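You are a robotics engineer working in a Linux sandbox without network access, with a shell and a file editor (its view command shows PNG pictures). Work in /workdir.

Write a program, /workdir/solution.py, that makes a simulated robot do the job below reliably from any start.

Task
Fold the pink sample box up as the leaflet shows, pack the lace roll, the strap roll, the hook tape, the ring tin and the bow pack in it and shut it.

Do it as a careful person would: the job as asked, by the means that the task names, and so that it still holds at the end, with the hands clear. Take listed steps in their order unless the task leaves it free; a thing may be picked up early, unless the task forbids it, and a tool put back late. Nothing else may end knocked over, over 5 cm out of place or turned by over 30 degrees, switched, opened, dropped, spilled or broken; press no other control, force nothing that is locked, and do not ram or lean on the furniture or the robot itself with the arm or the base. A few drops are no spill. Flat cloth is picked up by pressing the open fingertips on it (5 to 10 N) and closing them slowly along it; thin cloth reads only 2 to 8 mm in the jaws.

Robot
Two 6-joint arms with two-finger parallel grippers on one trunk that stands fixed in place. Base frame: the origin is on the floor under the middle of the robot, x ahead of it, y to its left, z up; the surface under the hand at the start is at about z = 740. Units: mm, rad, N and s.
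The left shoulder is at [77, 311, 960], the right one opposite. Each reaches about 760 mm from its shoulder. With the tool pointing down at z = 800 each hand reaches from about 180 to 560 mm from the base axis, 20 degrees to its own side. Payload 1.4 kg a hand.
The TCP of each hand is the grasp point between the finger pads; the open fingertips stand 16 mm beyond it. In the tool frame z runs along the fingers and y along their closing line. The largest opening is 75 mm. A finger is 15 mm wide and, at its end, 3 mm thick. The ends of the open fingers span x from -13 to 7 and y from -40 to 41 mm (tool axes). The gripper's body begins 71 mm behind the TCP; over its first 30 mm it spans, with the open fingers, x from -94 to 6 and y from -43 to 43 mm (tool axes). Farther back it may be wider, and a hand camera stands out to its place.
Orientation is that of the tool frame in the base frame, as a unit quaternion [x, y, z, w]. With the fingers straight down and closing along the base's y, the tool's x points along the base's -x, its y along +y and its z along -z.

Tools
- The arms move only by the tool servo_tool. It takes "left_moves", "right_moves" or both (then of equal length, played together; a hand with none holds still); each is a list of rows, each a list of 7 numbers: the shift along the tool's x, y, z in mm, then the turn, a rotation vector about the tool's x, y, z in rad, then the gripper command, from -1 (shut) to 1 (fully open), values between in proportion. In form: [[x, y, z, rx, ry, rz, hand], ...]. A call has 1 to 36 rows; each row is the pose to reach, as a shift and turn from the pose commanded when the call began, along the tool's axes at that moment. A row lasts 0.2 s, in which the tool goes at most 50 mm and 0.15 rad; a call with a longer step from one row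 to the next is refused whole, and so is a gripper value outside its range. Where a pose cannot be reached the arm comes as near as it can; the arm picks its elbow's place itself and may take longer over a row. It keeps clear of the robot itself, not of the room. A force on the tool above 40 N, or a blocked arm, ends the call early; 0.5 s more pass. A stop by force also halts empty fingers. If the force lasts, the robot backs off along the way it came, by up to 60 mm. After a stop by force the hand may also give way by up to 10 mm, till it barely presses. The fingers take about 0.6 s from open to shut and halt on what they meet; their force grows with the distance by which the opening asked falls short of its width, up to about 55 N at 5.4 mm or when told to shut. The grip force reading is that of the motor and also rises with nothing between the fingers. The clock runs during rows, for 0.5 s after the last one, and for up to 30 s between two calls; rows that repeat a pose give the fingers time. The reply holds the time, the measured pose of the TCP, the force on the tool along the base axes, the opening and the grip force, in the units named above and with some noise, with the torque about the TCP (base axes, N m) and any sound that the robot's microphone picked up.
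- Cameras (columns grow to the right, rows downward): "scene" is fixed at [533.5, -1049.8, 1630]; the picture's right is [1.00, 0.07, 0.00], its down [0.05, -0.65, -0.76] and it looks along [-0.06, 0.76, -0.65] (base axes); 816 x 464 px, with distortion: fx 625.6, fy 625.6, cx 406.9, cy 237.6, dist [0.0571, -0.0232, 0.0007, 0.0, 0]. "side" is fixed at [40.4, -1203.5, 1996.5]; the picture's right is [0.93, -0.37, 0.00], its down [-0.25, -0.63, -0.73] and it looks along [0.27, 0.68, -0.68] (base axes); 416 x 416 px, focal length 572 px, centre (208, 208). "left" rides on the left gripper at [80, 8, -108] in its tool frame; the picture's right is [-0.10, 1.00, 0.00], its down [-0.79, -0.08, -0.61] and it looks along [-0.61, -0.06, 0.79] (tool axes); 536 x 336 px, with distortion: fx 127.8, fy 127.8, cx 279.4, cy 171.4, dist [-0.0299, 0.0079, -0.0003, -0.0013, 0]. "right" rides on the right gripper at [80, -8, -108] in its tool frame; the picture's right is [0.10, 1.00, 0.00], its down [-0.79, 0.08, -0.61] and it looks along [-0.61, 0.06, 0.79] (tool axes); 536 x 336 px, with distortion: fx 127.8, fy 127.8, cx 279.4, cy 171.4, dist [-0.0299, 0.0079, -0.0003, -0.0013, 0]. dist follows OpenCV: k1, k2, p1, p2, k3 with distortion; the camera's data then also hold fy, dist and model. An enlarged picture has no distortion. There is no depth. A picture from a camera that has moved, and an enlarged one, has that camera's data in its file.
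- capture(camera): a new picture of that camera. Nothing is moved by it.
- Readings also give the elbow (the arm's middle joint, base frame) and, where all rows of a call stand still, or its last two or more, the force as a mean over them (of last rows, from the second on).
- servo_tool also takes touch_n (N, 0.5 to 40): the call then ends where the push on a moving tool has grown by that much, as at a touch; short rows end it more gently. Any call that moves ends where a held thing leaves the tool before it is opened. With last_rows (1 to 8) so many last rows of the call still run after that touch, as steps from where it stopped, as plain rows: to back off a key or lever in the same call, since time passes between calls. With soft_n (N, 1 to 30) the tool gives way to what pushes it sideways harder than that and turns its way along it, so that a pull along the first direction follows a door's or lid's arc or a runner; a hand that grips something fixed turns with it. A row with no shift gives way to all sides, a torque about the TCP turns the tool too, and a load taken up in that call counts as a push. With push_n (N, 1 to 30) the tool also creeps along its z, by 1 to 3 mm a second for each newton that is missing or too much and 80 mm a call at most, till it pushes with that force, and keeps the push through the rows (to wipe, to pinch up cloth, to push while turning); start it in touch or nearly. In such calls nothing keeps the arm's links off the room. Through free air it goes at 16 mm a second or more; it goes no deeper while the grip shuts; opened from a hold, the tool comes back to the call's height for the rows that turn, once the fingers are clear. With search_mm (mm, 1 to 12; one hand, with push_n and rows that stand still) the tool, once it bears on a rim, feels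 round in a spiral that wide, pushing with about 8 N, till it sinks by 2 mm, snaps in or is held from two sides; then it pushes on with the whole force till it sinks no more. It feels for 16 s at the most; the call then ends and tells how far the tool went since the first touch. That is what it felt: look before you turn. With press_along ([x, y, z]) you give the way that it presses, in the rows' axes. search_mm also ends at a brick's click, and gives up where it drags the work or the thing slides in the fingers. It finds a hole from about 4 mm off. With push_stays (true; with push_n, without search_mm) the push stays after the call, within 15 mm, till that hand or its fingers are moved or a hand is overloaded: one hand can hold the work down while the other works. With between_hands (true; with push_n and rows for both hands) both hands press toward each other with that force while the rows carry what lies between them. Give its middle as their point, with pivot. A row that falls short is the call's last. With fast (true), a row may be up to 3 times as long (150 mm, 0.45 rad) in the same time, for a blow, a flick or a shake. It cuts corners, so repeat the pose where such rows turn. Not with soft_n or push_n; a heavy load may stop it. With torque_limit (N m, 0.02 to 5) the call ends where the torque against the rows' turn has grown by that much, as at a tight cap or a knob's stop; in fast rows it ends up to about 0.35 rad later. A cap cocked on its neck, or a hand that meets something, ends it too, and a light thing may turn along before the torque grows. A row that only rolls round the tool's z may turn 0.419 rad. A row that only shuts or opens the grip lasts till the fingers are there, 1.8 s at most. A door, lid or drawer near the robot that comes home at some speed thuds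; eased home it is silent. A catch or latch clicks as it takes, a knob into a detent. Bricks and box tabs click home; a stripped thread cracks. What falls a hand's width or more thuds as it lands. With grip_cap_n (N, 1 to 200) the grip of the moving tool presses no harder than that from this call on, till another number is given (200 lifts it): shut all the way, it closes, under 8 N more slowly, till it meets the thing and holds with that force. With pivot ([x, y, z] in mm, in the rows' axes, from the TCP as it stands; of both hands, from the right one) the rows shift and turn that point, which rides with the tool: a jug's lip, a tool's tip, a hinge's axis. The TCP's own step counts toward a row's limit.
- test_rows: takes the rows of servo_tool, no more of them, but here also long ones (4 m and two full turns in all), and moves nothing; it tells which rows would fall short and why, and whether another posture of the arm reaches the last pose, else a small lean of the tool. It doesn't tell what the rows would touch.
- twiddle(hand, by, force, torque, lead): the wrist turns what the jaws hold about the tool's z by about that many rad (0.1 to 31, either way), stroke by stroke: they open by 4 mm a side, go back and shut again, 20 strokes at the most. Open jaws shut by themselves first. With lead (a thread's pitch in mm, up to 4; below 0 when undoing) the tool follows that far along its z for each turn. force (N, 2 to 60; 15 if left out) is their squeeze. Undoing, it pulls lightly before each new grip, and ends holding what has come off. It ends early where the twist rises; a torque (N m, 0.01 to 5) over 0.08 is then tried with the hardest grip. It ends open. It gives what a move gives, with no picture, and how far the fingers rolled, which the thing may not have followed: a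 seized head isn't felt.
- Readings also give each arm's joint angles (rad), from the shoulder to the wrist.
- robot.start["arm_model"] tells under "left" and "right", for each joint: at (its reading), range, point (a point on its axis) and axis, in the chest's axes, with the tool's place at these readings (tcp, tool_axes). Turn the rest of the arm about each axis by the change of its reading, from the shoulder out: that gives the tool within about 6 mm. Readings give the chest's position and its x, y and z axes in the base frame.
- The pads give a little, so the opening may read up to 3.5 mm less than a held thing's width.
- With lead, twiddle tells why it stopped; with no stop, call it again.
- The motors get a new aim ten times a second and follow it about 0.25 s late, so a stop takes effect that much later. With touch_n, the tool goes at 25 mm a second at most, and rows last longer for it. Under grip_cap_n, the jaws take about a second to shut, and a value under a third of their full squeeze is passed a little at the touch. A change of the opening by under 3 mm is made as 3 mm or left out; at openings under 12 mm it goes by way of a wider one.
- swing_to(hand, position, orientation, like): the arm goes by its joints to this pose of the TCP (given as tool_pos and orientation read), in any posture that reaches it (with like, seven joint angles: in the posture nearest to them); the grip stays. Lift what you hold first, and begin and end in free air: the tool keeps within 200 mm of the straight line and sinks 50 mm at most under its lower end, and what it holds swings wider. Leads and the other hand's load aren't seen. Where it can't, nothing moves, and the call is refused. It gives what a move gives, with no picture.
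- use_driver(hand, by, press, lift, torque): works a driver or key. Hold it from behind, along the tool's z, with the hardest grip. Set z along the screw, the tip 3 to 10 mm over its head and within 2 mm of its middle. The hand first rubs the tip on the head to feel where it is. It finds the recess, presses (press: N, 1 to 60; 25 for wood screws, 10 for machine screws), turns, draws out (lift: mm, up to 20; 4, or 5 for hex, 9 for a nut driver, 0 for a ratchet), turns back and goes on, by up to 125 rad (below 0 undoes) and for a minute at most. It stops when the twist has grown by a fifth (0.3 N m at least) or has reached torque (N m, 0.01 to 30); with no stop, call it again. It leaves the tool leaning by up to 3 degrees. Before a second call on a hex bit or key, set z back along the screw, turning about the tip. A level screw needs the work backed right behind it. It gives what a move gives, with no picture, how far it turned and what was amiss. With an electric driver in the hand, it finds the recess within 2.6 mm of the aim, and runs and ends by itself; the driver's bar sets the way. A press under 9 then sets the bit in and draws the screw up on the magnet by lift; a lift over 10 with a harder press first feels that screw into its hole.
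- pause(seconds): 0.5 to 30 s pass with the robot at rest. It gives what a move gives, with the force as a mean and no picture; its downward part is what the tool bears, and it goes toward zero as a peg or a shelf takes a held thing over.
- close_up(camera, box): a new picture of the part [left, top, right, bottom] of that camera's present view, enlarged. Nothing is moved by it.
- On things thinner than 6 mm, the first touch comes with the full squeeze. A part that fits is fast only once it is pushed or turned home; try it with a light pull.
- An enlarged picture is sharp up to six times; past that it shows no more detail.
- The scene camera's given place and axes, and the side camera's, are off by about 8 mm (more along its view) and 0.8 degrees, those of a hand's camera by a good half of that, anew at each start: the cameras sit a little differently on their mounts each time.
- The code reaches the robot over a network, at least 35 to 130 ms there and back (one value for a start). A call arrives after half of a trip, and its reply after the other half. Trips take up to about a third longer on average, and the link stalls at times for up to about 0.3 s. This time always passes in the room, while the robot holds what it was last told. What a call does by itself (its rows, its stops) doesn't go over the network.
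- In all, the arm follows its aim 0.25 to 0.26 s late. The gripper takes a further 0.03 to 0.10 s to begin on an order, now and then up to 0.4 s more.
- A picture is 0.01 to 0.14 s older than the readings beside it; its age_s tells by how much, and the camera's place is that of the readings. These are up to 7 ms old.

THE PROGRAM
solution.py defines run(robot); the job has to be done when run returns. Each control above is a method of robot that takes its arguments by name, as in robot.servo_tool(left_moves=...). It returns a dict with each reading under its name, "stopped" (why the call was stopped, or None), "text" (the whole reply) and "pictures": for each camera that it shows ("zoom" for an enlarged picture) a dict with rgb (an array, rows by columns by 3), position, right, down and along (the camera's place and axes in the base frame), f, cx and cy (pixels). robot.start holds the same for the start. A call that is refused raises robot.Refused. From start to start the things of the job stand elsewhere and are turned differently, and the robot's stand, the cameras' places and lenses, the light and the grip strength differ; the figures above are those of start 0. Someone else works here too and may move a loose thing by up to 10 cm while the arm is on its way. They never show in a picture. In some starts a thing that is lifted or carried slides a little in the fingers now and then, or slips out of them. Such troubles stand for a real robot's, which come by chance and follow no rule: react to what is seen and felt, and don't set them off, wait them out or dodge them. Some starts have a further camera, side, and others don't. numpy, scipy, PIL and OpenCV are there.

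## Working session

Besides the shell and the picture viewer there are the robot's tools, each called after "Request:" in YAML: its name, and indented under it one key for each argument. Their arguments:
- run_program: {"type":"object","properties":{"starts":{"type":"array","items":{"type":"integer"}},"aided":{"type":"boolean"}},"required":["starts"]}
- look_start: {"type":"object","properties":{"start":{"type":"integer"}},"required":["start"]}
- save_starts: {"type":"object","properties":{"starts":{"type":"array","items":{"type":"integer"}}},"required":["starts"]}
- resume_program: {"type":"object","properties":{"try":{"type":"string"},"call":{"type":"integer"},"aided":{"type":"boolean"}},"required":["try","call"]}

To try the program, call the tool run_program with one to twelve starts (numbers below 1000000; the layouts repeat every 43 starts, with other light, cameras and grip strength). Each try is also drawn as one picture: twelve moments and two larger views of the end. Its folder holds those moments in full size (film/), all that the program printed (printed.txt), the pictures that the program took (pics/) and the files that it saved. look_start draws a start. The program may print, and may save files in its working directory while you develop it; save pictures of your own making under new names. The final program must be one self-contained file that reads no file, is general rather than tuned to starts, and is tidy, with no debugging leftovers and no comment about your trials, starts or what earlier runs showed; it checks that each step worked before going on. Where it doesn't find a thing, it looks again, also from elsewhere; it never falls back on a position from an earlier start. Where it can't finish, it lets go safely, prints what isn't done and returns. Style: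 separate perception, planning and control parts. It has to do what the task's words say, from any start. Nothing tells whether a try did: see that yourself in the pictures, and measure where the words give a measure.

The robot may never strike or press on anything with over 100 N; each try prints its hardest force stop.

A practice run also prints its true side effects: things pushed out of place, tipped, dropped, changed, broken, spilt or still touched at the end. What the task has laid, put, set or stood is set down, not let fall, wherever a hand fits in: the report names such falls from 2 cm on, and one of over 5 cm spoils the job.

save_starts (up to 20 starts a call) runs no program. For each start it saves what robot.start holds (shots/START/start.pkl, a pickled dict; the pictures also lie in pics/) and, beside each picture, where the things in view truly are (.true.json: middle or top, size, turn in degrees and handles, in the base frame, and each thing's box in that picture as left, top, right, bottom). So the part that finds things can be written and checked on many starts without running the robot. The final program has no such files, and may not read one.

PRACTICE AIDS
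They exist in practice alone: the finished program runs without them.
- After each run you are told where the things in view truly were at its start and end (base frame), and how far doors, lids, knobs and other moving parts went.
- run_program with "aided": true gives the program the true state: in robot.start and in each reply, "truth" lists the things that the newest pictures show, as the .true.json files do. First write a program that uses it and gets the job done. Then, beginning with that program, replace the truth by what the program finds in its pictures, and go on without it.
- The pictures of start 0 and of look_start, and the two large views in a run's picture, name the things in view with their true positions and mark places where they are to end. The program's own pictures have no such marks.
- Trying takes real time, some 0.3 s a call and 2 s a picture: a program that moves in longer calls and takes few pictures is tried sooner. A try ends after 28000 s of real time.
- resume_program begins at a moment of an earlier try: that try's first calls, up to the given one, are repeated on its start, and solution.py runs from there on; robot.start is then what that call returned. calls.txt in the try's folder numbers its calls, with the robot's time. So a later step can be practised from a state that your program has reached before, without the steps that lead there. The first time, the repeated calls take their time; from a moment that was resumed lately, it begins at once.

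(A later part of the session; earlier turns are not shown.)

```bash
cd /workdir; cat n/g_job.py; cat n/d_control.py
```

```text
# ---------------------------------------------------------------------------
# The job
# ---------------------------------------------------------------------------

SIDES = "left", "right"


class Step:
    """A part of the folding: what it needs of the hands, what they do, and the folds that it should leave."""

    def __init__(self, what, need, act, result, lack, slack=0, bearable=2.3, on_table=False, mishaps=()):
        self.what, self.need, self.act, self.result = what, need, act, result
        self.outcomes = [result, *mishaps]
        self.lack, self.slack = lack, slack         # by how many degrees it is not done; how many will do at a pinch
        self.bearable, self.on_table = bearable, on_table


def short_of(angle, *names):
    return lambda carton: angle - sum(carton.folds[name] for name in names)


class Job:
    def __init__(self, robot):
        self.rig = Rig(robot)
        self.arms, self.eyes = self.rig.arms, Eyes(self.rig)
        self.room = self.eyes.room
        self.planner = Planner(self.room, self.arms)
        self.skills = Skills(self.rig, self.eyes, self.planner)
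        self.doing = "finding the blank and the things"

    @property
    def carton(self):
        return self.eyes.carton

    # -- looking around --

    def overviews(self):
        """Ever longer lists of scans, by both hands and from more and more lookouts."""
        scans = []
        for arm in self.arms:
            self.skills.park(arm)
        for tools in zip(*map(lookouts, self.arms)):
            for arm, tool in zip(self.arms, tools):
                self.skills.go(arm, tool)
                scans.append(self.eyes.scan(arm))
            yield scans

    def survey(self):
        """Find the blank and the room, calibrate both arms on the blank, and find the things."""
        eyes, skills = self.eyes, self.skills
        for scans in self.overviews():
            for scan in scans[-2:]:
                eyes.sight_blank(scan[0].balance())
            views = [view for scan in scans for view in scan[1:]]
            if len(scans) > 2 and self.carton and eyes.find_room(views):
                break
        else:
            raise Trouble("the blank, the table or the leaflet is not in sight")
        for arm in self.arms:
            skills.park(self.rig.other(arm))
            seen = 0
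            for tool in self.planner.sighting_poses(eyes.cameras[arm], self.carton, 11):
                skills.go(arm, tool)
                seen += eyes.sight_blank(eyes.shoot(arm, edge_points(self.carton)))
            if seen < 6:
                raise Trouble("the %s hand's camera does not make out the blank" % arm.side)
        eyes.find_room(views)
        if not eyes.find_things(views):
            self.take_stock()
        for thing in self.room.things:
            if thing.place is None:
                raise Trouble("the %s is not in sight" % thing.name)

    def take_stock(self):
        """Find the box and the loose things anew. A thing that stays hidden is taken to be where it was seen last."""
        eyes, box_found = self.eyes, False
        for thing in self.room.loose_things:
            thing.seen = False
        for scans in self.overviews():
            box_found = any([eyes.track(scan[0], 9) for scan in scans[-2:]]) or box_found
            views = [view for scan in scans for view in scan[1:]]
            if (eyes.find_things(views, 125) or len(scans) > 4 and eyes.find_things(views)) and box_found:
                return
        if not box_found:
            raise Trouble("the box is not in sight")

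    def recover(self, outcomes=()):
        """Let go, and find out how things stand; the folds may be as in one of some outcomes."""
        self.skills.let_go()
        if any(outcomes):
            self.eyes.expect(self.eyes.outcomes[:-1] + outcomes, 6)
            for arm in self.arms:
                with contextlib.suppress(Trouble):
                    self.skills.inspect(arm, [name for outcome in outcomes for name in outcome])
        self.take_stock()

    # -- making room --

    def put_aside(self, thing, sweep):
        for _ in range(3):
            cost, pick, put = self.planner.grasps(self.carton, thing, free_spots(self.planner, thing, sweep))
            if cost >= UNFIT:
                break
            try:
                return self.skills.transfer(pick, put)
            except Trouble:
                self.recover()
        raise Trouble("the %s cannot be put aside" % thing.name)

    def standing_walls(self):
        return [name for name in ("left side", "right side", "front wall") if self.carton.folds[name] > 60]

    def move_box(self, place):
        """Draw the box to a place, in as many goes as the arms' reach asks for."""
        for _ in range(4):
            if displacement(self.carton.place, place) < 14:
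                return
            plans = []
            for share in (1, 0.6, 0.3):
                sweep = self.planner.sweep(self.carton, between(self.carton.place, place, share))[::3]
                need = Clasp.need(self.arms, self.standing_walls(), sweep) if self.standing_walls() else \
                    Need(self.carton, Hold.options(self.arms, [(0, y) for y in (0, 50, 100)], 12, places=[sweep[-1].place]))
                cost, move, _ = self.planner.meet(need)
                plans.append((cost + 3 * (1 - share), move))
            cost, move = min(plans, key=lambda plan: plan[0])
            if cost >= UNFIT:
                raise Trouble("the box cannot be moved")
            (self.skills.draw if self.standing_walls() else self.skills.drag)(move)

    def arrange(self, steps, fussy):
        """The move and the helper for the first of these steps, after moving the box and the things if need be."""
        step, planner = steps[0], self.planner
        needs = [step.need(self.carton)]
        cost, move, helper = planner.meet(needs[0])
        if cost > step.bearable - fussy or planner.overhang(self.carton.place, step.on_table) > 0:
            carton = self.carton
            for done, later in zip(steps, steps[1:]):
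                carton = carton.folded(done.result)
                if later.lack(carton) > 0:
                    needs.append(later.need(carton))
            place, things = planner.best_place(self.carton, needs, step.on_table, bool(self.standing_walls()))
            if place is not None:
                for thing in things:
                    self.put_aside(thing, planner.sweep(self.carton, place))
                self.move_box(place)
                cost, move, helper = planner.meet(step.need(self.carton))
        if cost >= UNFIT:
            raise Trouble("the hands cannot get at it")
        return [move] if helper is None else [move, helper]

    # -- folding --

    def perform(self, steps):
        """Do steps in their order, each until it is seen to be done."""
        for index, step in enumerate(steps):
            self.doing = step.what
            for attempt in range(6):
                if step.lack(self.carton) <= step.slack * min(1, attempt / 3):
                    break
                try:
                    step.act(*self.arrange(steps[index:], 0.5 * min(attempt, 2)))
                except Trouble as trouble:
                    print("%s: %s; trying again" % (step.what, trouble))
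                    self.recover(step.outcomes)
            if step.lack(self.carton) > step.slack:
                raise Trouble("it does not stay as it should")

    def easiest_first(self, chains):
        """Chains of steps whose order is free, joined into one."""
        return sum(sorted(chains, key=lambda chain: self.planner.meet(chain[0].need(self.carton))[0]), [])

    def raising(self, name, enough, peak, result):
        panels = Straddle(None, name, 1, 0, 0).panels
        return Step("bending up the " + name, lambda carton: Straddle.need(self.arms, carton, name),
                    lambda grip: self.skills.raise_panel(grip, enough, peak),
                    {name: result}, short_of(enough, *panels), 3)

    def standing(self, name, wanted):
        return [self.raising(name, 55, 128, 70),
                Step("creasing the " + name, lambda carton: Overfold.need(self.arms, carton, name),
                     lambda grip: self.skills.crease(grip, wanted), {name: wanted}, short_of(wanted - 2, name), 5)]

    def side_steps(self):
        return self.easiest_first([self.standing(side + " side", 88) for side in SIDES])

    def front_steps(self):
        ears = [[Step("folding in the " + name, functools.partial(Roll.need, self.arms, name=name), self.skills.fold_ear,
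                      {name: 88}, short_of(enough, name), 6)]
                for end, enough in (("front", 76), ("back", 84)) for name in ("left %s ear" % end, "right %s ear" % end)]
        front = "front wall", "wall top", "inner wall"
        return self.easiest_first(ears) + [
            self.raising("wall top", 20, 100, 25),
            Step("locking the front wall", functools.partial(RollOver.need, self.arms), self.skills.lock_front,
                 dict(zip(front, (90, 84, 96))), short_of(255, *front), bearable=2.8,
                 mishaps=[dict(zip(front, folds)) for folds in ((0, 40, 0), (14, 58, 0), (32, 58, 0), (50, 58, 0), (55, 60, 45))])]

    def wing_steps(self):
        flap = "lid flap"
        return self.easiest_first([self.standing(side + " lid wing", 89) for side in SIDES]) + [
            self.raising(flap, 56, peak_for(58), 60),
            Step("easing the lid flap", lambda carton: Clasp.need(self.arms, [flap], [carton, carton.folded({flap: 26})]),
                 self.skills.bend_back, {}, lambda carton: carton.folds[flap] - 67, 8, bearable=4)]

    def lid_steps(self):
        lid = "back wall", "lid"
        return [Step("lifting the lid", functools.partial(WingLift.need, self.arms), self.skills.crease_lid,
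                     {"back wall": 15, "lid": 3}, short_of(12, *lid), 3, on_table=True),
                Step("standing the back wall up", functools.partial(LidPush.need, self.arms, shutting=False), self.skills.stand_lid,
                     {"back wall": 45, "lid": 7}, short_of(36, "back wall"), 8, on_table=True, mishaps=LidPush.RESTS),
                Step("shutting the lid", functools.partial(LidPush.need, self.arms, shutting=True), self.skills.shut_lid,
                     {"back wall": 90, "lid": 90}, short_of(175, *lid), 3, on_table=True,
                     mishaps=[{"back wall": 90, "lid": 75}] + LidPush.RESTS)]

    # -- packing --

    def pack(self, thing, bearable):
        """Put a thing into the box, if that costs no more than this; if need be, first where the other hand gets at it."""
        self.doing, planner = "packing the " + thing.name, self.planner
        for _ in range(5):
            if thing.packed:
                return
            cost, pick, put = planner.grasps(self.carton, thing, slots(self.carton, thing, self.room.things))
            if cost > bearable:
                spots = free_spots(planner, thing, [self.carton] * 2, roles(self.arms, self.carton, -Y)[0])
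                cost, pick, put = planner.grasps(self.carton, thing, spots)
                if cost > bearable + 1.5 or length(put.place[:3, 3] - thing.place[:3, 3]) < 70:
                    return
            try:
                self.skills.transfer(pick, put)
                thing.packed = lies_inside(self.carton, thing)
            except Trouble as trouble:
                print("%s: %s; trying again" % (self.doing, trouble))
                self.recover()

    def make_way(self):
        """Draw the box aside for one of the things that are left."""
        for thing in self.room.loose_things:
            place = self.planner.place_beside(self.carton, thing)
            if place is not None:
                try:
                    return self.move_box(place)
                except Trouble:
                    self.recover()

    def pack_all(self):
        for bearable in (2.6, 3.2, 4.5, 4.5, 4.5, 8):
            for thing in sorted(self.room.things, key=lambda thing: thing.is_round):        # a block needs more choice of places
                self.pack(thing, bearable)
            if 4 < bearable < 8:
                self.make_way()
        if self.room.loose_things:
            self.doing = "packing the " + " and the ".join(thing.name for thing in self.room.loose_things)
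            raise Trouble("the hands cannot get it into the box")

    def run(self):
        self.survey()
        self.fold_and_pack()

    def fold_and_pack(self):
        for steps in (self.side_steps, self.front_steps, self.wing_steps):
            self.perform(steps())
        lift, stand, shut = self.lid_steps()
        self.perform([lift, stand])
        self.pack_all()
        self.perform([shut])
        for arm in self.arms:
            self.skills.park(arm)


def run(robot):
    job = Job(robot)
    try:
        job.run()
        print("The box is folded, packed and shut.")
    except (Trouble, robot.Refused) as trouble:
        job.skills.let_go()
        print("Not done: %s and what comes after it (%s)." % (job.doing, trouble))

# ---------------------------------------------------------------------------
# Control: soft arms brought to true poses, with set forces
# ---------------------------------------------------------------------------

SMALL_TURNS = Rotation.from_rotvec(sorted(itertools.product(np.linspace(-0.3, 0.3, 17), repeat=3), key=np.linalg.norm)[:2500]).as_matrix()


class Aim:
    """A true tool pose; the force that the point `tip` is to exert there; the opening to ask for."""

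    def __init__(self, tool, width=None, force=None, tip=TIP):
        self.tool, self.width, self.tip = tool, width, np.asarray(tip, float)
        self.force = np.zeros(3) if force is None else force


def aim_tip(axes, point, width=None, force=None, tip=TIP):
    return Aim(pose(axes, point - axes @ tip), width, force, tip)


def shifted_aim(aim, shift):
    return Aim(shifted(aim.tool, shift), aim.width, None, aim.tip)


class Arm:
    def __init__(self, side, start):
        self.side, self.sign = side, 1 if side == "left" else -1
        self.kin = Kinematics(start, side)
        self.mount, self.offsets, self.flex = np.eye(4), np.zeros(6), LINK_FLEX.copy()
        self.eye, self.cast = np.eye(4), np.zeros(2)        # its camera's misplacement and colour cast
        self.bias = np.zeros(6)
        self.read(start)
        self.resync()
        self.opening, self.adrift = min(75.0, self.width), False

    def read(self, reply):
        key = self.side + "_"
        if key + "tool_pos" in reply:
            self.reading = pose(Rotation.from_quat(reply[key + "orientation"]).as_matrix(), reply[key + "tool_pos"])
            self.q = self.kin.solve(self.reading)[0]
            self.force = np.array(reply.get(key + "mean force", reply[key + "ft_force"]))
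            self.width, self.squeeze = reply[key + "width"], reply[key + "finger_force"]

    def resync(self):
        """Take the measured pose for the commanded one, as the robot does (to within some mm) at a stop."""
        self.commanded, self.wanted, self.passed = self.reading.copy(), self.q.copy(), self.q.copy()
        self.load, self.play = np.zeros(6), np.zeros(6)
        self.aim = Aim(self.true())

    def pose_at(self, q, load=0):
        """Where the tool truly is at these joint readings."""
        return self.mount @ self.kin.forward(q + self.offsets + self.flex * (self.kin.gravity(q) - load))

    def true(self):
        return self.pose_at(self.q, self.load)

    def joints(self, tool):
        """The joint readings at which the tool truly has this pose, and their margin."""
        q, margin = self.kin.solve(inverse(self.mount) @ tool)
        q = q - self.offsets
        q = q - self.flex * self.kin.gravity(q)
        return q, np.minimum(margin, self.kin.margin(q))

    def nearest(self, aim):
        """The joints for an aim. At the end of the arm's reach the tool is turned about its tip, as little as will do."""
        q, margin = self.joints(aim.tool)
        if margin > 0.015:
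            return q
        tools = np.tile(aim.tool, (len(SMALL_TURNS), 1, 1))
        tools[:, :3, :3] = SMALL_TURNS @ aim.tool[:3, :3]
        tools[:, :3, 3] = apply(aim.tool, aim.tip) - tools[:, :3, :3] @ aim.tip
        q, margin = self.joints(tools)
        if margin.max() <= 0.015:
            raise Trouble("the %s arm does not reach so far" % self.side)
        return q[np.argmax(margin > 0.015)]

    def pushing(self, q, tip, force):
        """The joints to command so that the tip exerts a force at these joints, and the torques of that force."""
        T, points, axes = self.kin.chain(q)
        torques = np.sum(np.cross(axes, carry(T, tip)[..., None, :] - points) * force[..., None, :], -1) / 1000
        return q + torques * (1 / STIFFNESS + self.flex), torques

    def row(self, q, opening):
        """The row for these joints, led through the backlash, and the pose that it commands."""
        self.play = np.clip(self.play + 2 * (q - self.passed), -BACKLASH, BACKLASH)
        self.passed = q
        T = self.kin.forward(q + self.play)
        step = inverse(self.commanded) @ T
        return [*map(float, step[:3, 3]), *map(float, rotvec(step[:3, :3])), float(np.clip(opening / 37.5 - 1, -1, 1))], T


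class Rig:
    """Both arms of the robot."""

    def __init__(self, robot):
        self.robot = robot
        self.arms = Arm("left", robot.start), Arm("right", robot.start)
        self.clicks = 0

    def other(self, arm):
        return self.arms[arm is self.arms[0]]

    def call(self, name, **arguments):
        reply = getattr(self.robot, name)(**arguments)
        for arm in self.arms:
            arm.read(reply)
        self.clicks += sum(line.count("click") for line in reply["text"].splitlines() if line.startswith("heard"))
        return reply

    def move(self, paths, step=30, turn=0.12, hold=0, swing=False, **options):
        """Lead arms through aims, straight or (swing) by their joints."""
        step, turn = min(step, 38), min(turn, 0.125)
        tracks = {arm: [(arm.wanted, arm.opening)] for arm in paths}
        for aims in zip(*paths.values()):
            legs = {}
            for arm, aim in zip(paths, aims):
                start, opening = tracks[arm][-1]
                end = start
                if aim.tool is not None:
                    arm.goal = arm.nearest(aim)
                    end, arm.load = arm.pushing(arm.goal, aim.tip, aim.force)
                    end, arm.aim = arm.kin.within(end + arm.bias, 0.008), aim
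                legs[arm] = start, end, opening if aim.width is None else aim.width
            count = max(self.rows_needed(arm, *legs[arm][:2], step, turn, swing) for arm in paths)
            for arm, (start, end, opening) in legs.items():
                tracks[arm] += [(q, opening) for q in self.leg(arm, start, end, count, swing)]
        tracks = {arm: track[1:] + track[-1:] * hold for arm, track in tracks.items()}
        for first in range(0, len(next(iter(tracks.values()))), 36):
            rows = {arm: [arm.row(*point) for point in track[first:first + 36]] for arm, track in tracks.items()}
            reply = self.call("servo_tool", **{arm.side + "_moves": [r[0] for r in rows[arm]] for arm in paths}, **options)
            for arm in paths:
                arm.commanded = rows[arm][-1][1]
                arm.wanted, arm.opening = tracks[arm][first + len(rows[arm]) - 1]
            if reply["stopped"] or "out of reach" in reply["text"]:
                reason = reply["stopped"] or "out of reach"
                for arm in paths:
                    arm.adrift = True
                    if reply["stopped"]:
                        arm.resync()
                raise (Slip if "left the tool" in reason else Trouble)("a move fell short: " + reason)

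    @staticmethod
    def leg(arm, start, end, count, swing):
        shares = np.arange(1, count) / count
        if swing:
            return [start + t * (end - start) for t in shares] + [end]
        A, B = arm.kin.forward(start), arm.kin.forward(end)
        return [arm.kin.solve(between(A, B, t))[0] for t in shares] + [end]

    def rows_needed(self, arm, start, end, step, turn, swing):
        probes = 6 if swing else 1
        poses = [arm.kin.forward(q) for q in [start] + self.leg(arm, start, end, probes, swing)]
        strides = [inverse(A) @ B for A, B in zip(poses, poses[1:])]
        need = max(max(length(D[:3, 3]) / step, length(rotvec(D[:3, :3])) / turn) for D in strides)
        return max(1, int(np.ceil(need * probes)))

    def anchor(self, arm):
        """In free air, after a move that fell short: have the robot and the arm's model agree on the commanded pose again."""
        if arm.adrift:
            arm.adrift, target = False, arm.reading.copy()
            try:
                self.call("swing_to", hand=arm.side, position=target[:3, 3].tolist(), like=np.insert(arm.q, 2, 0).tolist(),
                          orientation=Rotation.from_matrix(target[:3, :3]).as_quat().tolist())
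            except self.robot.Refused:
                target = arm.reading.copy()
            arm.resync()
            arm.commanded = target

    def settle(self, arm, tolerance=0.8):
        """In free air, or against something that yields: trim the command until the tool rests on its aim."""
        for _ in range(3):
            miss = inverse(arm.aim.tool) @ arm.true()
            if length(miss[:3, 3]) + 50 * length(rotvec(miss[:3, :3])) < tolerance:
                return
            arm.bias = np.clip(arm.bias + 0.7 * (arm.goal - arm.q), -0.04, 0.04)
            self.move({arm: [Aim(arm.aim.tool, None, arm.aim.force, arm.aim.tip)]}, hold=2)

    def knead(self, arm, aims, **options):
        """A move in which the card may come off a finger, which the robot takes for a loss and stops at."""
        for _ in range(3):
            with contextlib.suppress(Slip):
                return self.move({arm: aims}, **options)
            aims = aims[-1:]

    def grip(self, arm, width, hold=0, **options):
        self.move({arm: [Aim(None, width)]}, hold=hold, **options)

    def shift(self, arm, vector, **options):
        """Take the force off the tool, then move it without turning."""
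        shares = (0, 1) if arm.aim.force.any() else (1,)
        self.move({arm: [Aim(shifted(arm.aim.tool, share * vector), tip=arm.aim.tip) for share in shares]}, **options)

    def wait(self, seconds):
        self.call("pause", seconds=seconds)
```

```bash
cd /workdir; cat n/c_see.py
```

```text
# ---------------------------------------------------------------------------
# Perception: pictures from the hands' cameras
# ---------------------------------------------------------------------------

# Colours as (log red/green, log blue/green), with the table as grey.
COLOURS = {"table": (0, 0), "card": (0.35, 0.05), "lace roll": (0.82, 0.04), "bow pack": (0.34, 0.6),
           "ring tin": (0.21, -0.62), "hook tape": (0.14, -0.17)}


def gripper_parts(width):
    """The gripper as its camera sees it: convex parts, by their corners in the tool frame."""
    finger = [(8, -1, 17), (8, 4, 17), (-8, -1, 17), (-8, 4, 17), (8, -1, -70), (8, 25, -62), (-90, -1, -70),
              (-90, 12, -70), (-50, 16, -45)]
    body = [(x, y, z) for x in (8, -94) for y in (-46, 46) for z in (-68, -100)]
    wrist = [(x, y, z) for x in (-5, -85) for y in (-40, 40) for z in (-100, -125)]
    return [[(x, side * (width / 2 + y), z) for x, y, z in finger] for side in (1, -1)] + [body, wrist]


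class Camera:
    """A hand's camera, for one of its pictures and at the arm's readings of that time."""

    def __init__(self, picture, arm):
        self.arm, self.q, self.shape = arm, arm.q, picture["rgb"].shape[:2]
        self.f, self.centre = picture["f"], np.array([picture["cx"], picture["cy"]])
        axes = Rotation.from_matrix(np.stack([picture[key] for key in ("right", "down", "along")], 1)).as_matrix()
        self.seat = inverse(arm.reading) @ pose(axes, picture["position"])
        self.put(arm.pose_at(arm.q))

    def put(self, tool):
        self.tool, self.camera = tool, tool @ self.seat @ self.arm.eye
        return self

    def project(self, points):
        """Pixels and depths."""
        local = apply(inverse(self.camera), points)
        return self.f * local[..., :2] / np.maximum(local[..., 2:], 1) + self.centre, local[..., 2]

    def rays(self, pixels):
        flat = (pixels - self.centre) / self.f
        return np.concatenate([flat, np.ones_like(flat[..., :1])], -1) @ self.camera[:3, :3].T

    def in_clear_field(self, points):
        """Which points show in the part of the picture that the gripper leaves free."""
        pixels, depths = self.project(points)
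        aside, down = np.moveaxis((pixels - self.centre) / self.f, -1, 0)
        return (depths > 40) & (np.abs(aside) < 1.7) & (down > -1.25) & (down < np.where(np.abs(aside) > 0.75, 0.5, -0.05))

    def box_around(self, points):
        """The part of the picture that holds these points, to be enlarged."""
        size = np.array(self.shape[::-1])
        pixels = np.clip(self.project(points)[0], 0, size * [1, 0.75])
        middle, half = (pixels.max(0) + pixels.min(0)) / 2, (pixels.max(0) - pixels.min(0)) / 2 + 25
        half = size * np.clip(np.max(half / size), 0.22, 0.42)
        middle = np.clip(middle, half, size - half)
        return [int(v) for v in (*(middle - half), *(middle + half))]


class View(Camera):
    """An undistorted picture, with the parts that the robot itself covers masked out."""

    def __init__(self, picture, arm, room):
        super().__init__(picture, arm)
        self.table = room.near_edge - 100, room.leaflet_foot        # in x: where nothing but the box is pink
        self.rgb = cv2.GaussianBlur(picture["rgb"].astype(np.float32), (0, 0), 0.7)
        self.free = np.ones(self.shape, np.uint8)
        for part in gripper_parts(arm.width):
            self.cover(apply(self.tool, part), 0.045 * self.f)
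        self.renew()

    def renew(self):
        """Take the arm's present calibration and its camera's colour cast into account."""
        self.put(self.arm.pose_at(self.q))
        logs = np.log(self.rgb + 6)
        self.chroma = logs[..., ::2] - logs[..., 1:2] - self.arm.cast.astype(np.float32)
        self.brightness = logs.mean(2)
        red, blue = np.moveaxis(self.chroma, 2, 0)
        foreign = np.maximum(np.abs(blue - 0.04) - 0.17, red - 0.75)
        self.pink = np.clip((red - 0.04) / 0.26, 0, 1) * np.clip(1 - foreign / 0.1, 0, 1)
        return self

    def balance(self):
        """Learn the camera's colour cast from the greyish parts of the picture."""
        greyish = (length(self.chroma) < 0.2) & (self.free > 0) & (self.brightness > np.median(self.brightness))
        self.arm.cast = self.arm.cast + np.median(self.chroma[greyish], 0)
        return self.renew()

    def without(self, things):
        """The same view with these things masked out."""
        view = copy.copy(self)
        view.free = self.free.copy()
        for thing in things:
            if thing.place is not None:
                view.cover(thing.corners(), 4)
        return view

    def cover(self, corners, margin):
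        """Leave a convex body out of account."""
        pixels, depths = self.project(corners)
        if depths.min() > 5:
            hull = cv2.convexHull(np.int32(np.clip(pixels, -5000, 5000)))
            cv2.fillConvexPoly(self.free, hull, 0)
            cv2.polylines(self.free, [hull], True, 0, int(2 * margin) + 1)

    def cover_balls(self, balls):
        around = unit([v for v in itertools.product((-1, 0, 1), repeat=3) if any(v)])
        for ball in balls:
            self.cover(ball[:3] + ball[3] * around, 2)

    def sample(self, image, pixels):
        """The image's values at these pixels (an array of rows); NaN where nothing can be seen."""
        u, v = np.moveaxis(pixels.astype(np.float32), -1, 0)
        values = cv2.remap(image, u, v, cv2.INTER_LINEAR, borderMode=cv2.BORDER_REPLICATE)
        values[cv2.remap(self.free, u, v, cv2.INTER_NEAREST) == 0] = np.nan
        return values

    def from_above(self, image, points):
        pixels, depths = self.project(points)
        return self.sample(image, np.where(depths[..., None] > 20, pixels, -9))


def plane_grid(xs, ys, height):
    return np.stack(np.broadcast_arrays(xs[:, None], ys[None, :], float(height)), -1)


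def match(scores, template):
    """How well (-1 to 1) a square template fits a map of scores, centred at each of its cells."""
    padded = np.pad(scores, len(template) // 2)
    return cv2.matchTemplate(padded, template.astype(np.float32), cv2.TM_CCORR) / np.abs(template).sum()


def disc(radius):
    return cv2.getStructuringElement(cv2.MORPH_ELLIPSE, (2 * radius + 1,) * 2)


def with_rim(shape, width):
    """A template of a shape (1) with a rim (-1) around it."""
    return 2.0 * shape - cv2.dilate(shape.astype(np.uint8), disc(width))


# ---------------------------------------------------------------------------
# Perception: the carton, by the edges of its panels
# ---------------------------------------------------------------------------

def cut_edges():
    """Points along the cut edges as (panel, x, y, direction x, direction y); which sides of each panel are cut."""
    samples, cut = [], np.zeros(OUTLINES.shape[:2], bool)
    for index, panel in enumerate(PANELS.values()):
        flags = []
        for start, end, normal in zip(panel.corners, np.roll(panel.corners, -1, 0), panel.normals):
            count = max(1, int(length(end - start) / 5))
            points = start + np.outer((np.arange(count) + 0.5) / count, end - start)
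            bare = outside(points + 0.3 * normal).min(0) > 0
            flags.append(bare.mean() > 0.5)
            on_tab = (points[:, 1] < -176) & (np.abs(np.abs(points[:, 0]) - 56) < 21)
            samples += [(index, *point, *unit(end - start)) for point in points[bare & ~on_tab & flags[-1]]]
        cut[index] = np.resize(flags, cut.shape[1])
    return np.array(samples), cut


EDGES, CUT_SIDES = cut_edges()
# Each panel as a solid: planes (n, d), and whether each is pink. A cut shows the bare card.
SOLIDS = np.array([np.vstack([np.insert(sides, 2, 0, 1), [0, 0, 1, CARD], [0, 0, -1, 0]]) for sides in OUTLINES])
PINK_SIDES = np.c_[~CUT_SIDES, np.ones((len(PANELS), 2), bool)]


def hangs_on(name, crease):
    return name is not None and (name == crease or hangs_on(PANELS[name].parent, crease))


TURNED_BY = np.array([[hangs_on(name, crease) and crease != "base" for crease in NAMES] for name in NAMES])


def edge_points(carton):
    return carry(carton.frames[EDGES[:, 0].astype(int)], np.c_[EDGES[:, 1:3], np.full(len(EDGES), CARD / 2)])


def cast_rays(carton, origin, rays):
    """For each ray the panel that it meets first (-1: none), and whether it shows pink there."""
    normals = SOLIDS[..., :3] @ np.swapaxes(carton.frames[:, :3, :3], 1, 2)
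    inside = SOLIDS[..., 3] + np.sum(normals * (carton.frames[:, None, :3, 3] - origin), -1)
    rates = normals.astype(np.float32) @ rays.reshape(-1, 3).T.astype(np.float32) + np.float32(1e-12)
    reach = inside[..., None].astype(np.float32) / rates
    entries = np.where(rates < 0, reach, -np.inf)
    near = entries.max(1)
    near[(near > np.where(rates > 0, reach, np.inf).min(1)) | (near < 0)] = np.inf
    first, each = near.argmin(0), np.arange(near.shape[1])
    hit = np.isfinite(near[first, each])
    pink = hit & PINK_SIDES[first, entries[first, :, each].argmax(1)]
    return np.where(hit, first, -1).reshape(rays.shape[:-1]), pink.reshape(rays.shape[:-1])


class EdgeMatches:
    """Where, across each edge that should be in view, the picture looks as the model says it should."""

    HALF = 7            # pixels to either side of an edge that are compared

    def __init__(self, view, carton, pivot, reach):
        panels = EDGES[:, 0].astype(int)
        points = edge_points(carton)
        along = np.einsum("nij,nj->ni", carton.frames[panels, :3, :2], EDGES[:, 3:])
        pixels, depths = view.project(points)
        tangents = view.project(points + along)[0] - pixels
        keep = (depths > 40) & (length(tangents) * depths > 0.2 * view.f) & np.isfinite(view.sample(view.pink, pixels[None])[0])
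        panels, points, pixels, depths = panels[keep], points[keep], pixels[keep], depths[keep]
        normals = unit(tangents[keep] @ [[0, 1], [-1, 0]])
        self.count = 0
        if len(panels) < 8:
            return

        def across(steps):
            return pixels[:, None] + normals[:, None] * steps[:, None]

        fine = np.arange(-self.HALF - 2, self.HALF + 2.1, 0.5)
        hits, pink = cast_rays(carton, view.camera[:3, 3], view.rays(across(fine)))
        blur = np.exp(-0.5 * ((fine[:, None] - np.arange(-self.HALF, self.HALF + 1)) / 1.15) ** 2)
        expected = pink @ (blur / blur.sum(0))
        contrast = np.minimum(np.sum(expected ** 2, 1), np.sum((1 - expected) ** 2, 1))
        keep = (contrast > 0.5) & np.any(hits[:, np.abs(fine) < 2.6] == panels[:, None], 1)
        seen = view.sample(view.pink, across(np.arange(-reach - self.HALF - 1, reach + self.HALF + 2)))[keep]
        windows = np.lib.stride_tricks.sliding_window_view(seen, 2 * self.HALF + 1, 1)
        misfit = np.sum((windows - expected[keep, None]) ** 2, 2) / contrast[keep, None]
        before, here, after = misfit[:, :-2], misfit[:, 1:-1], misfit[:, 2:]
        dips = (here <= before) & (here < after)
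        self.quality = np.where(dips, np.clip(1 - here, 0, 1), 0)
        self.offsets = np.arange(-reach, reach + 1) + np.where(dips, 0.5 * (before - after) / (before + after - 2 * here + 1e-9), 0)
        self.judged = np.isfinite(before + after)[:, reach]
        self.panels, self.pixels, self.count = panels[keep], pixels[keep], int(self.judged.sum())

        # How each edge point moves across its edge with the box's turn about the pivot, its shift and each fold.
        points, normals = points[keep], normals[keep]
        slope = np.c_[normals * view.f, -np.sum(normals * (self.pixels - view.centre), 1)] / depths[keep, None] @ view.camera[:3, :3].T
        axes = np.einsum("pij,pj->pi", carton.frames[:, :3, :3], [panel.axis for panel in PANELS.values()])
        creases = carry(carton.frames, np.array([panel.crease for panel in PANELS.values()]))
        folding = np.sum(np.cross(axes, points[:, None] - creases) * slope[:, None], 2) * DEG * TURNED_BY[self.panels]
        self.slopes = np.c_[np.cross(points - pivot, slope), slope, folding]

    def assign(self, change, spread):
        """After a change of the model: how sure each edge's match is, and its offset."""
        weights = self.quality ** 2 * np.exp(-0.5 * ((self.offsets - (self.slopes @ change)[:, None]) / spread) ** 2)
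        total = weights.sum(1) + 1e-12
        return total / (total + 0.15), np.sum(weights * self.offsets, 1) / total


class Fit:
    """The carton fitted to a view. `doubt` holds the prior's spreads: turn about `pivot`, shift, folds."""

    def __init__(self, view, prior, doubt, pivot, wide_search=True):
        self.view, self.prior, self.doubt, self.pivot = view, prior, doubt, pivot
        self.x = np.zeros(len(doubt))
        self.covariance, self.support = np.diag(doubt ** 2), np.zeros(len(NAMES))
        self.share, self.stray, self.score = 0.0, 1.0, -np.inf
        self.refine(((16, 12, 9), (8, 6, 4), (4, 3, 2)) if wide_search else ((6, 4, 3), (3, 2, 2)))

    @property
    def carton(self):
        turn = rot(self.x[:3])
        move = pose(turn, self.pivot - turn @ self.pivot + self.x[3:6])
        return Carton(move @ self.prior.place, {name: self.prior.folds[name] + d for name, d in zip(NAMES, self.x[6:])})

    def refine(self, rounds=((4, 3, 2), (2, 1.5, 1.2))):
        for spreads in rounds:
            matches = EdgeMatches(self.view, self.carton, self.pivot + self.x[3:6], int(2 * spreads[0]) + 2)
            if matches.count < 8:
                return self
            change = np.zeros(len(self.x))
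            for spread in np.repeat(spreads, 2):
                sure, offsets = matches.assign(change, spread)
                weighted = matches.slopes.T * sure / (1.5 + 0.5 * spread) ** 2
                self.covariance = np.linalg.inv(weighted @ matches.slopes + np.diag(self.doubt ** -2))
                change = self.covariance @ (weighted @ offsets - self.x / self.doubt ** 2)
            self.x = self.x + change
        sure = matches.assign(change, 1.5)[0] * matches.judged
        self.share = sure.sum() / matches.count / 0.85
        self.support = np.bincount(matches.panels, sure, len(NAMES))
        self.score = sure.sum() - 0.3 * matches.count - 0.1 * self.stray_pixels() - 0.5 * np.sum((self.x / self.doubt) ** 2)
        return self

    def stray_pixels(self):
        """How many cells of a coarse grid are pink in the model but not in the picture, or pink on the table where it should be bare."""
        view, (rows, columns) = self.view, self.view.free.shape
        pixels = np.stack(np.meshgrid(np.arange(2, columns, 6), np.arange(2, rows, 6)), -1)
        rays, eye = view.rays(pixels), view.camera[:3, 3]
        pink = cast_rays(self.carton, eye, rays)[1]
        ahead = eye[0] + rays[..., 0] * (self.prior.place[2, 3] - eye[2]) / np.minimum(rays[..., 2], -1e-3)
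        judged = (pink > 0) | (ahead > view.table[0]) & (ahead < view.table[1])
        self.stray = np.sum(judged & (np.abs(view.sample(view.pink, pixels) - pink) > 0.7)) / max(150, pink.sum())
< truncated lines 289-344 >
...s[:, 2:] - top)[:, 1::-1] / cell + half
    shape = np.zeros((2 * half + 1,) * 2, np.uint8)
    cv2.fillConvexPoly(shape, cv2.convexHull(np.int32(16 * points)), 1, shift=4)
    core = cv2.distanceTransform(shape, cv2.DIST_L2, 3) > 9 / cell
    return with_rim(shape, int(round(6 / cell))) - core


def find_thing(view, thing, xs, ys, floor):
    """How well (up to 1) the best match within these ranges fits, and the thing's place there."""
    place, yaws = level(np.mean(xs), np.mean(ys), floor, 0), np.arange(0, 180, 10) * DEG
    eye = place[:3, 3] + Z * 1e4
    for cell, reach in ((3, min(45, xs[1] - xs[0])), (3, 8), (1, 0)):
        margin = thing.radius + 60
        grid = plane_grid(np.arange(xs[0] - margin, xs[1] + margin, cell), np.arange(ys[0] - margin, ys[1] + margin, cell),
                          floor + thing.height)
        maps = [cv2.morphologyEx(np.float32(np.nan_to_num(np.clip(scores, -1, 1))), cv2.MORPH_CLOSE, disc(7 // cell))
                for scores in likeness(view, thing, grid)]
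        found, inner = [], slice(int(margin / cell), -int(margin / cell))
        for scores, yaw in itertools.product(maps, [0] if thing.is_round else yaws):
            response = match(scores, silhouette(thing, level(*place[:3, 3], yaw), eye, cell))[inner, inner]
            found.append((response.max(), yaw, *grid[inner, inner].reshape(-1, 3)[response.argmax(), :2]))
        score, yaw, x, y = max(found)
        place, eye = level(x, y, floor, yaw), view.camera[:3, 3]
        xs, ys = (x - reach, x + reach), (y - reach, y + reach)
        if reach < 10:
            yaws = yaw + np.arange(-8, 9, 2) * DEG
    return score, place


def find_rim(views, grid):
    """The first row of a grid along which (or nearly so) a sharp step runs, if any. Shadows are softer than rims."""
    steps = []
    for view in views:
        colours = view.from_above(np.dstack([view.brightness, view.chroma]), grid)
        colours[view.from_above(view.pink, grid) > 0.5] = np.nan
        change = colours[3:] - colours[:-3]
        steps.append(length(change[3:-3] - (change[6:] + change[:-6]) / 2))
    steps = np.ma.masked_invalid(np.hstack(steps))
    columns, profiles = np.tile(np.linspace(-1, 1, grid.shape[1]), len(views)), []
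    for skew in np.arange(-9, 10, 1.5):
        rows = np.clip(np.arange(len(steps))[:, None] + np.round(skew * columns).astype(int), 0, len(steps) - 1)
        line = steps[rows, np.arange(len(columns))]
        profiles.append(np.ma.median(line, 1).filled(0) * (line.count(1) > 25))
    profile = np.max(profiles, 0) - np.min(profiles[len(profiles) // 2][:8])
    if profile.max() < 0.06:
        return None
    first = np.argmax(profile > min(0.12, 0.6 * profile.max()))
    return first + profile[first:first + 9].argmax() + 4


def find_table(views, room):
    """The near edge and the two ends of the table on whose back part the leaflet stands."""
    xs = np.arange(room.leaflet_foot - 320, NEAREST_VIEW - 10, -2)[:85]
    near = find_rim(views, plane_grid(xs, np.arange(-380, 420, 8), room.height)) if len(xs) > 20 else None
    if near is None and room.leaflet_foot > NEAREST_VIEW + 440:
        return False
    room.near_edge, ys = NEAREST_VIEW if near is None else xs[near], np.arange(380, 860, 2.5)
    right, left = (find_rim(views, plane_grid(room.near_edge + np.arange(20, 380, 6), sign * ys, room.height).swapaxes(0, 1))
                   for sign in (-1, 1))
    if right and left:
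        room.ends = -ys[right], ys[left]
    return bool(right and left)


def find_leaflet(views, room, middle):
    """The foot of the white board that stands behind this point of the table."""
    xs, ys = middle[0] + np.arange(0, 480, 3), np.arange(-480, 540, 3)
    votes = []
    for view in views:
        grid = plane_grid(xs, ys, room.height)
        brightness = view.from_above(view.brightness, grid)
        table = brightness[:35][view.from_above(view.pink, grid)[:35] < 0.2]
        if len(table) > 300:
            votes.append(np.nan_to_num(np.sign(brightness - np.median(table) - 0.33)))
    white = cv2.morphologyEx(np.uint8(np.sum(votes + [np.zeros((len(xs), len(ys)))], 0) > 0), cv2.MORPH_CLOSE, np.ones((3, 3)))
    _, labels, stats, _ = cv2.connectedComponentsWithStats(white)
    if len(stats) < 2 or stats[1:, cv2.CC_STAT_AREA].max() < 600:
        return False
    board = labels == 1 + stats[1:, cv2.CC_STAT_AREA].argmax()
    first = np.where(board.any(0), xs[board.argmax(0)], np.inf)
    room.leaflet_foot = np.sort(first)[20]
    columns = ys[first < room.leaflet_foot + 45]
    room.leaflet_span = columns.min(), columns.max()
    return True


# ---------------------------------------------------------------------------
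# Perception: the arms' calibration on the flat blank
# ---------------------------------------------------------------------------

class Calibration:
    """Finds how each arm truly stands: its mount, its joints' offsets and flex, and its camera's seat."""

    SPREADS = np.r_[[0.012] * 3, [0.045] * 3, [0.008] * 3, [3.5] * 3, [0.006] * 3, [3] * 3, 0.3 * LINK_FLEX + 1e-5]
    SCATTER = np.diag(np.r_[[0.2 * DEG] * 3, [0.5] * 3] ** 2)       # what this model leaves unexplained

    def __init__(self, arms, height):
        self.arms, self.height = arms, height
        self.values = np.zeros(len(self.SPREADS) * len(arms) + 1)
        self.sightings, self.places, self.doubted = [], [], True

    def add(self, fit):
        """Take in one sighting of the blank. Two running that disagree with the rest mean that it has been moved."""
        view, place = fit.view, fit.carton.place
        whiten = np.linalg.inv(np.linalg.cholesky(fit.covariance[:6, :6] + self.SCATTER))
        sighting = [view, inverse(place) @ view.camera, whiten, len(self.places) - 1]
        self.sightings.append(sighting)
        before = self.values, self.places
        misses = self.solve() if self.places else None
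        if misses is not None and misses.max() < 7:
            self.doubted = False
            return
        self.values, self.places = before
        if self.doubted:
            self.places = self.places + [[*place[:2, 3], yaw_of(place)]]
            sighting[3] += 1
        else:
            self.sightings.pop(int(misses.argmax()))
        self.doubted = not self.doubted
        self.solve()

    def set(self, values):
        for arm, x in zip(self.arms, values[:-1].reshape(len(self.arms), -1) * self.SPREADS):
            arm.offsets, arm.eye, arm.mount, arm.flex = x[:6], twist(x[6:12]), twist(x[12:18]), LINK_FLEX + x[18:]
            arm.mount[:3, 3] += arm.kin.origin - arm.mount[:3, :3] @ arm.kin.origin

    def misses(self, values, places):
        self.set(values)
        blanks = [level(x, y, self.height + 10 * values[-1], yaw) for x, y, yaw in places]
        rows = np.zeros((len(self.sightings), 6))
        for arm in self.arms:
            mine = [i for i, sighting in enumerate(self.sightings) if sighting[0].arm is arm]
            if mine:
                views, cameras, whiten, epochs = zip(*(self.sightings[i] for i in mine))
                seen = np.array([blanks[epoch] for epoch in epochs]) @ cameras @ inverse(views[0].seat @ arm.eye)
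                tools = arm.pose_at(np.array([view.q for view in views]))
                miss = np.c_[rotvec(tools[:, :3, :3] @ np.swapaxes(seen[:, :3, :3], 1, 2)), tools[:, :3, 3] - seen[:, :3, 3]]
                rows[mine] = np.einsum("nij,nj->ni", whiten, miss)
        return rows

    def solve(self):
        """Fit all sightings; gives each one's miss, in standard deviations."""
        count, scale = len(self.values), np.array([10, 10, 0.03])

        def residuals(x):
            return np.r_[self.misses(x[:count], x[count:].reshape(-1, 3) * scale).ravel(), x[:count]]

        x = least_squares(residuals, np.r_[self.values, np.ravel(self.places / scale)], method="lm", xtol=1e-4, ftol=1e-4).x
        self.values, self.places = x[:count], list(x[count:].reshape(-1, 3) * scale)
        self.miss = length(self.misses(self.values, self.places))
        return self.miss

    @property
    def blank(self):
        x, y, yaw = self.places[-1]
        return level(x, y, self.height + 10 * self.values[-1], yaw)


# ---------------------------------------------------------------------------
# Perception: what the robot believes, kept up to date by looking
# ---------------------------------------------------------------------------

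class Eyes:
    def __init__(self, rig):
        self.rig, self.room, self.carton = rig, Room(), None
        self.room.ends = min(-560, rig.arms[1].reading[1, 3] - 40), max(560, rig.arms[0].reading[1, 3] + 110)
        self.cameras = {arm: Camera(rig.robot.start["pictures"][arm.side], arm) for arm in rig.arms}
        self.calibration = Calibration(rig.arms, self.room.height)
        self.spreads = np.full(len(NAMES), 0.6)         # how uncertain each fold is
        self.outcomes = [{}]

    def shoot(self, arm, points=None, box=None):
        """A view from the hand at rest: the whole of it, or enlarged around some points or to a part."""
        camera, other = self.cameras[arm].put(arm.true()), self.rig.other(arm)
        box = box or ([0, 0, *camera.shape[::-1]] if points is None else camera.box_around(points))
        for _ in range(3):
            before = arm.q
            picture = self.rig.call("close_up", camera=arm.side, box=box)["pictures"]["zoom"]
            if np.abs(arm.q - before).max() < 0.0015:
                break
        view = View(picture, arm, self.room)
        view.cover_balls(other.kin.balls(other.kin.solve(other.true())[0], BODY_BALLS))
        for part in gripper_parts(other.width):
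            view.cover(apply(other.true(), part), 5)
        return view

    def scan(self, arm):
        """The whole view, and both halves of its clear part enlarged."""
        rows, columns = self.cameras[arm].shape
        return [self.shoot(arm)] + [self.shoot(arm, box=[int(left * columns), 0, int((left + 0.56) * columns), int(0.56 * rows)])
                                    for left in (0, 0.44)]

    def sight_blank(self, view):
        """Find the flat blank in a view and calibrate the arm on it."""
        doubt = np.r_[[3 * DEG] * 3, [15] * 3, [0.05] * len(NAMES)]
        guess = self.carton or Carton(level(430, 60, self.room.height, 0))
        fits = [Fit(view, guess, doubt, view.tool[:3, 3]).refine()] if self.carton else []
        if not (fits and fits[0].clean):
            turns = range(-40, 41, 4) if self.carton else range(0, 360, 4)
            fits += [Fit(view, Carton(place), doubt, view.tool[:3, 3]).refine()
                     for place in likely_places(view, guess, self.room.height, turns)]
        fit = max(fits, key=lambda fit: fit.score)
        if fit.good:
            self.calibration.add(fit)
            self.carton = Carton(self.calibration.blank)
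            self.room.height = self.carton.place[2, 3]
        return fit.good

    def expect(self, outcomes, spread):
        """The folds should now be about as in one of these outcomes, the likeliest first, or else as they were."""
        self.outcomes = [{name: outcome.get(name, self.carton.folds[name]) for other in outcomes for name in other}
                         for outcome in [*outcomes, {}]]
        self.spreads[[NAMES.index(name) for name in self.outcomes[0]]] = spread

    def doubt_folds(self):
        """Leave every crease that has been bent, or that hangs on one, open to a fresh measurement."""
        bent = np.abs(list(self.carton.folds.values())) > 4
        self.spreads = np.maximum(self.spreads, 4 * TURNED_BY[:, bent].any(1))

    def believe(self, carton):
        """What is packed goes along with the box."""
        for thing in self.room.things:
            if thing.packed:
                thing.place = carton.place @ inverse(self.carton.place) @ thing.place
        self.carton = carton

    def track(self, view, drift):
        """Fit the carton to a view; it may have shifted by about `drift`. False if it is not found there."""
        view, place = view.without(self.room.things), self.carton.place
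        place = level(*place[:2, 3], self.room.height, yaw_of(place))

        def best_fit(place, drift):
            doubt = np.r_[0.4 * DEG, 0.4 * DEG, drift * DEG / 3, drift, drift, 1.2, self.spreads]
            return max((Fit(view, self.carton.folded(outcome).placed(place), doubt, place[:3, 3], wide_search)
                        for outcome in self.outcomes for wide_search in (False, True)), key=lambda fit: fit.score).refine()

        fit = best_fit(place, drift)
        if not fit.clean:
            places = likely_places(view, fit.carton.placed(place), self.room.height, range(-30, 31, 5))
            fit = max([fit] + [best_fit(place, 9) for place in places[:2]], key=lambda other: other.score + 8 * (other is fit))
        self.fit = fit
        found = fit.good and self.room.has_room_for(fit.carton)
        if found:
            self.believe(fit.carton)
            touched = np.abs(list(self.carton.folds.values())) > 4
            self.spreads, self.outcomes = np.hypot(np.sqrt(np.diag(fit.covariance)[6:]), np.where(touched, 1.2, 0.3)), [{}]
        return found

    def spot(self, view, thing, reach=None):
        """How well a thing is seen, and where: within `reach` of where it was, or anywhere on the table."""
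        room = self.room
        xs, ys, floor = (room.near_edge, room.near_edge + 560), (room.ends[0] + 15, room.ends[1] - 15), room.height
        if reach and thing.place is not None:
            x, y, floor = thing.place[:3, 3]
            xs, ys = (x - reach, x + reach), (y - reach, y + reach)
        view = view.without(other for other in room.things if other is not thing and other.seen)
        view.cover([(room.leaflet_foot + room.LEAFLET_LEAN * up, y, room.height + up) for y in room.leaflet_span for up in (0, 250)], 2)
        score, place = find_thing(view, thing, xs, ys, floor)
        if thing.place is not None and place[:3, 0] @ thing.place[:3, 0] < 0:
            place = place @ level(0, 0, 0, np.pi)
        return score, place

    def find_room(self, views):
        """The table and the leaflet, from some wide views. True if both are found."""
        views = [view.renew() for view in views]
        return find_leaflet(views, self.room, self.carton.place[:3, 3]) and find_table(views, self.room)

    def find_things(self, views, reach=None):
        """Look for the things that are not seen yet: anywhere, or within reach of where they were. True if none is left."""
        for thing in sorted(self.room.things, key=lambda thing: -length(COLOURS.get(thing.name, (0, 0)))):
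            if not thing.seen:
                score, place = max((self.spot(view, thing, reach) for view in views), key=lambda found: found[0])
                thing.score = score
                if score > 0.42:
                    thing.place, thing.seen = place, True
        return all(thing.seen for thing in self.room.things)
```

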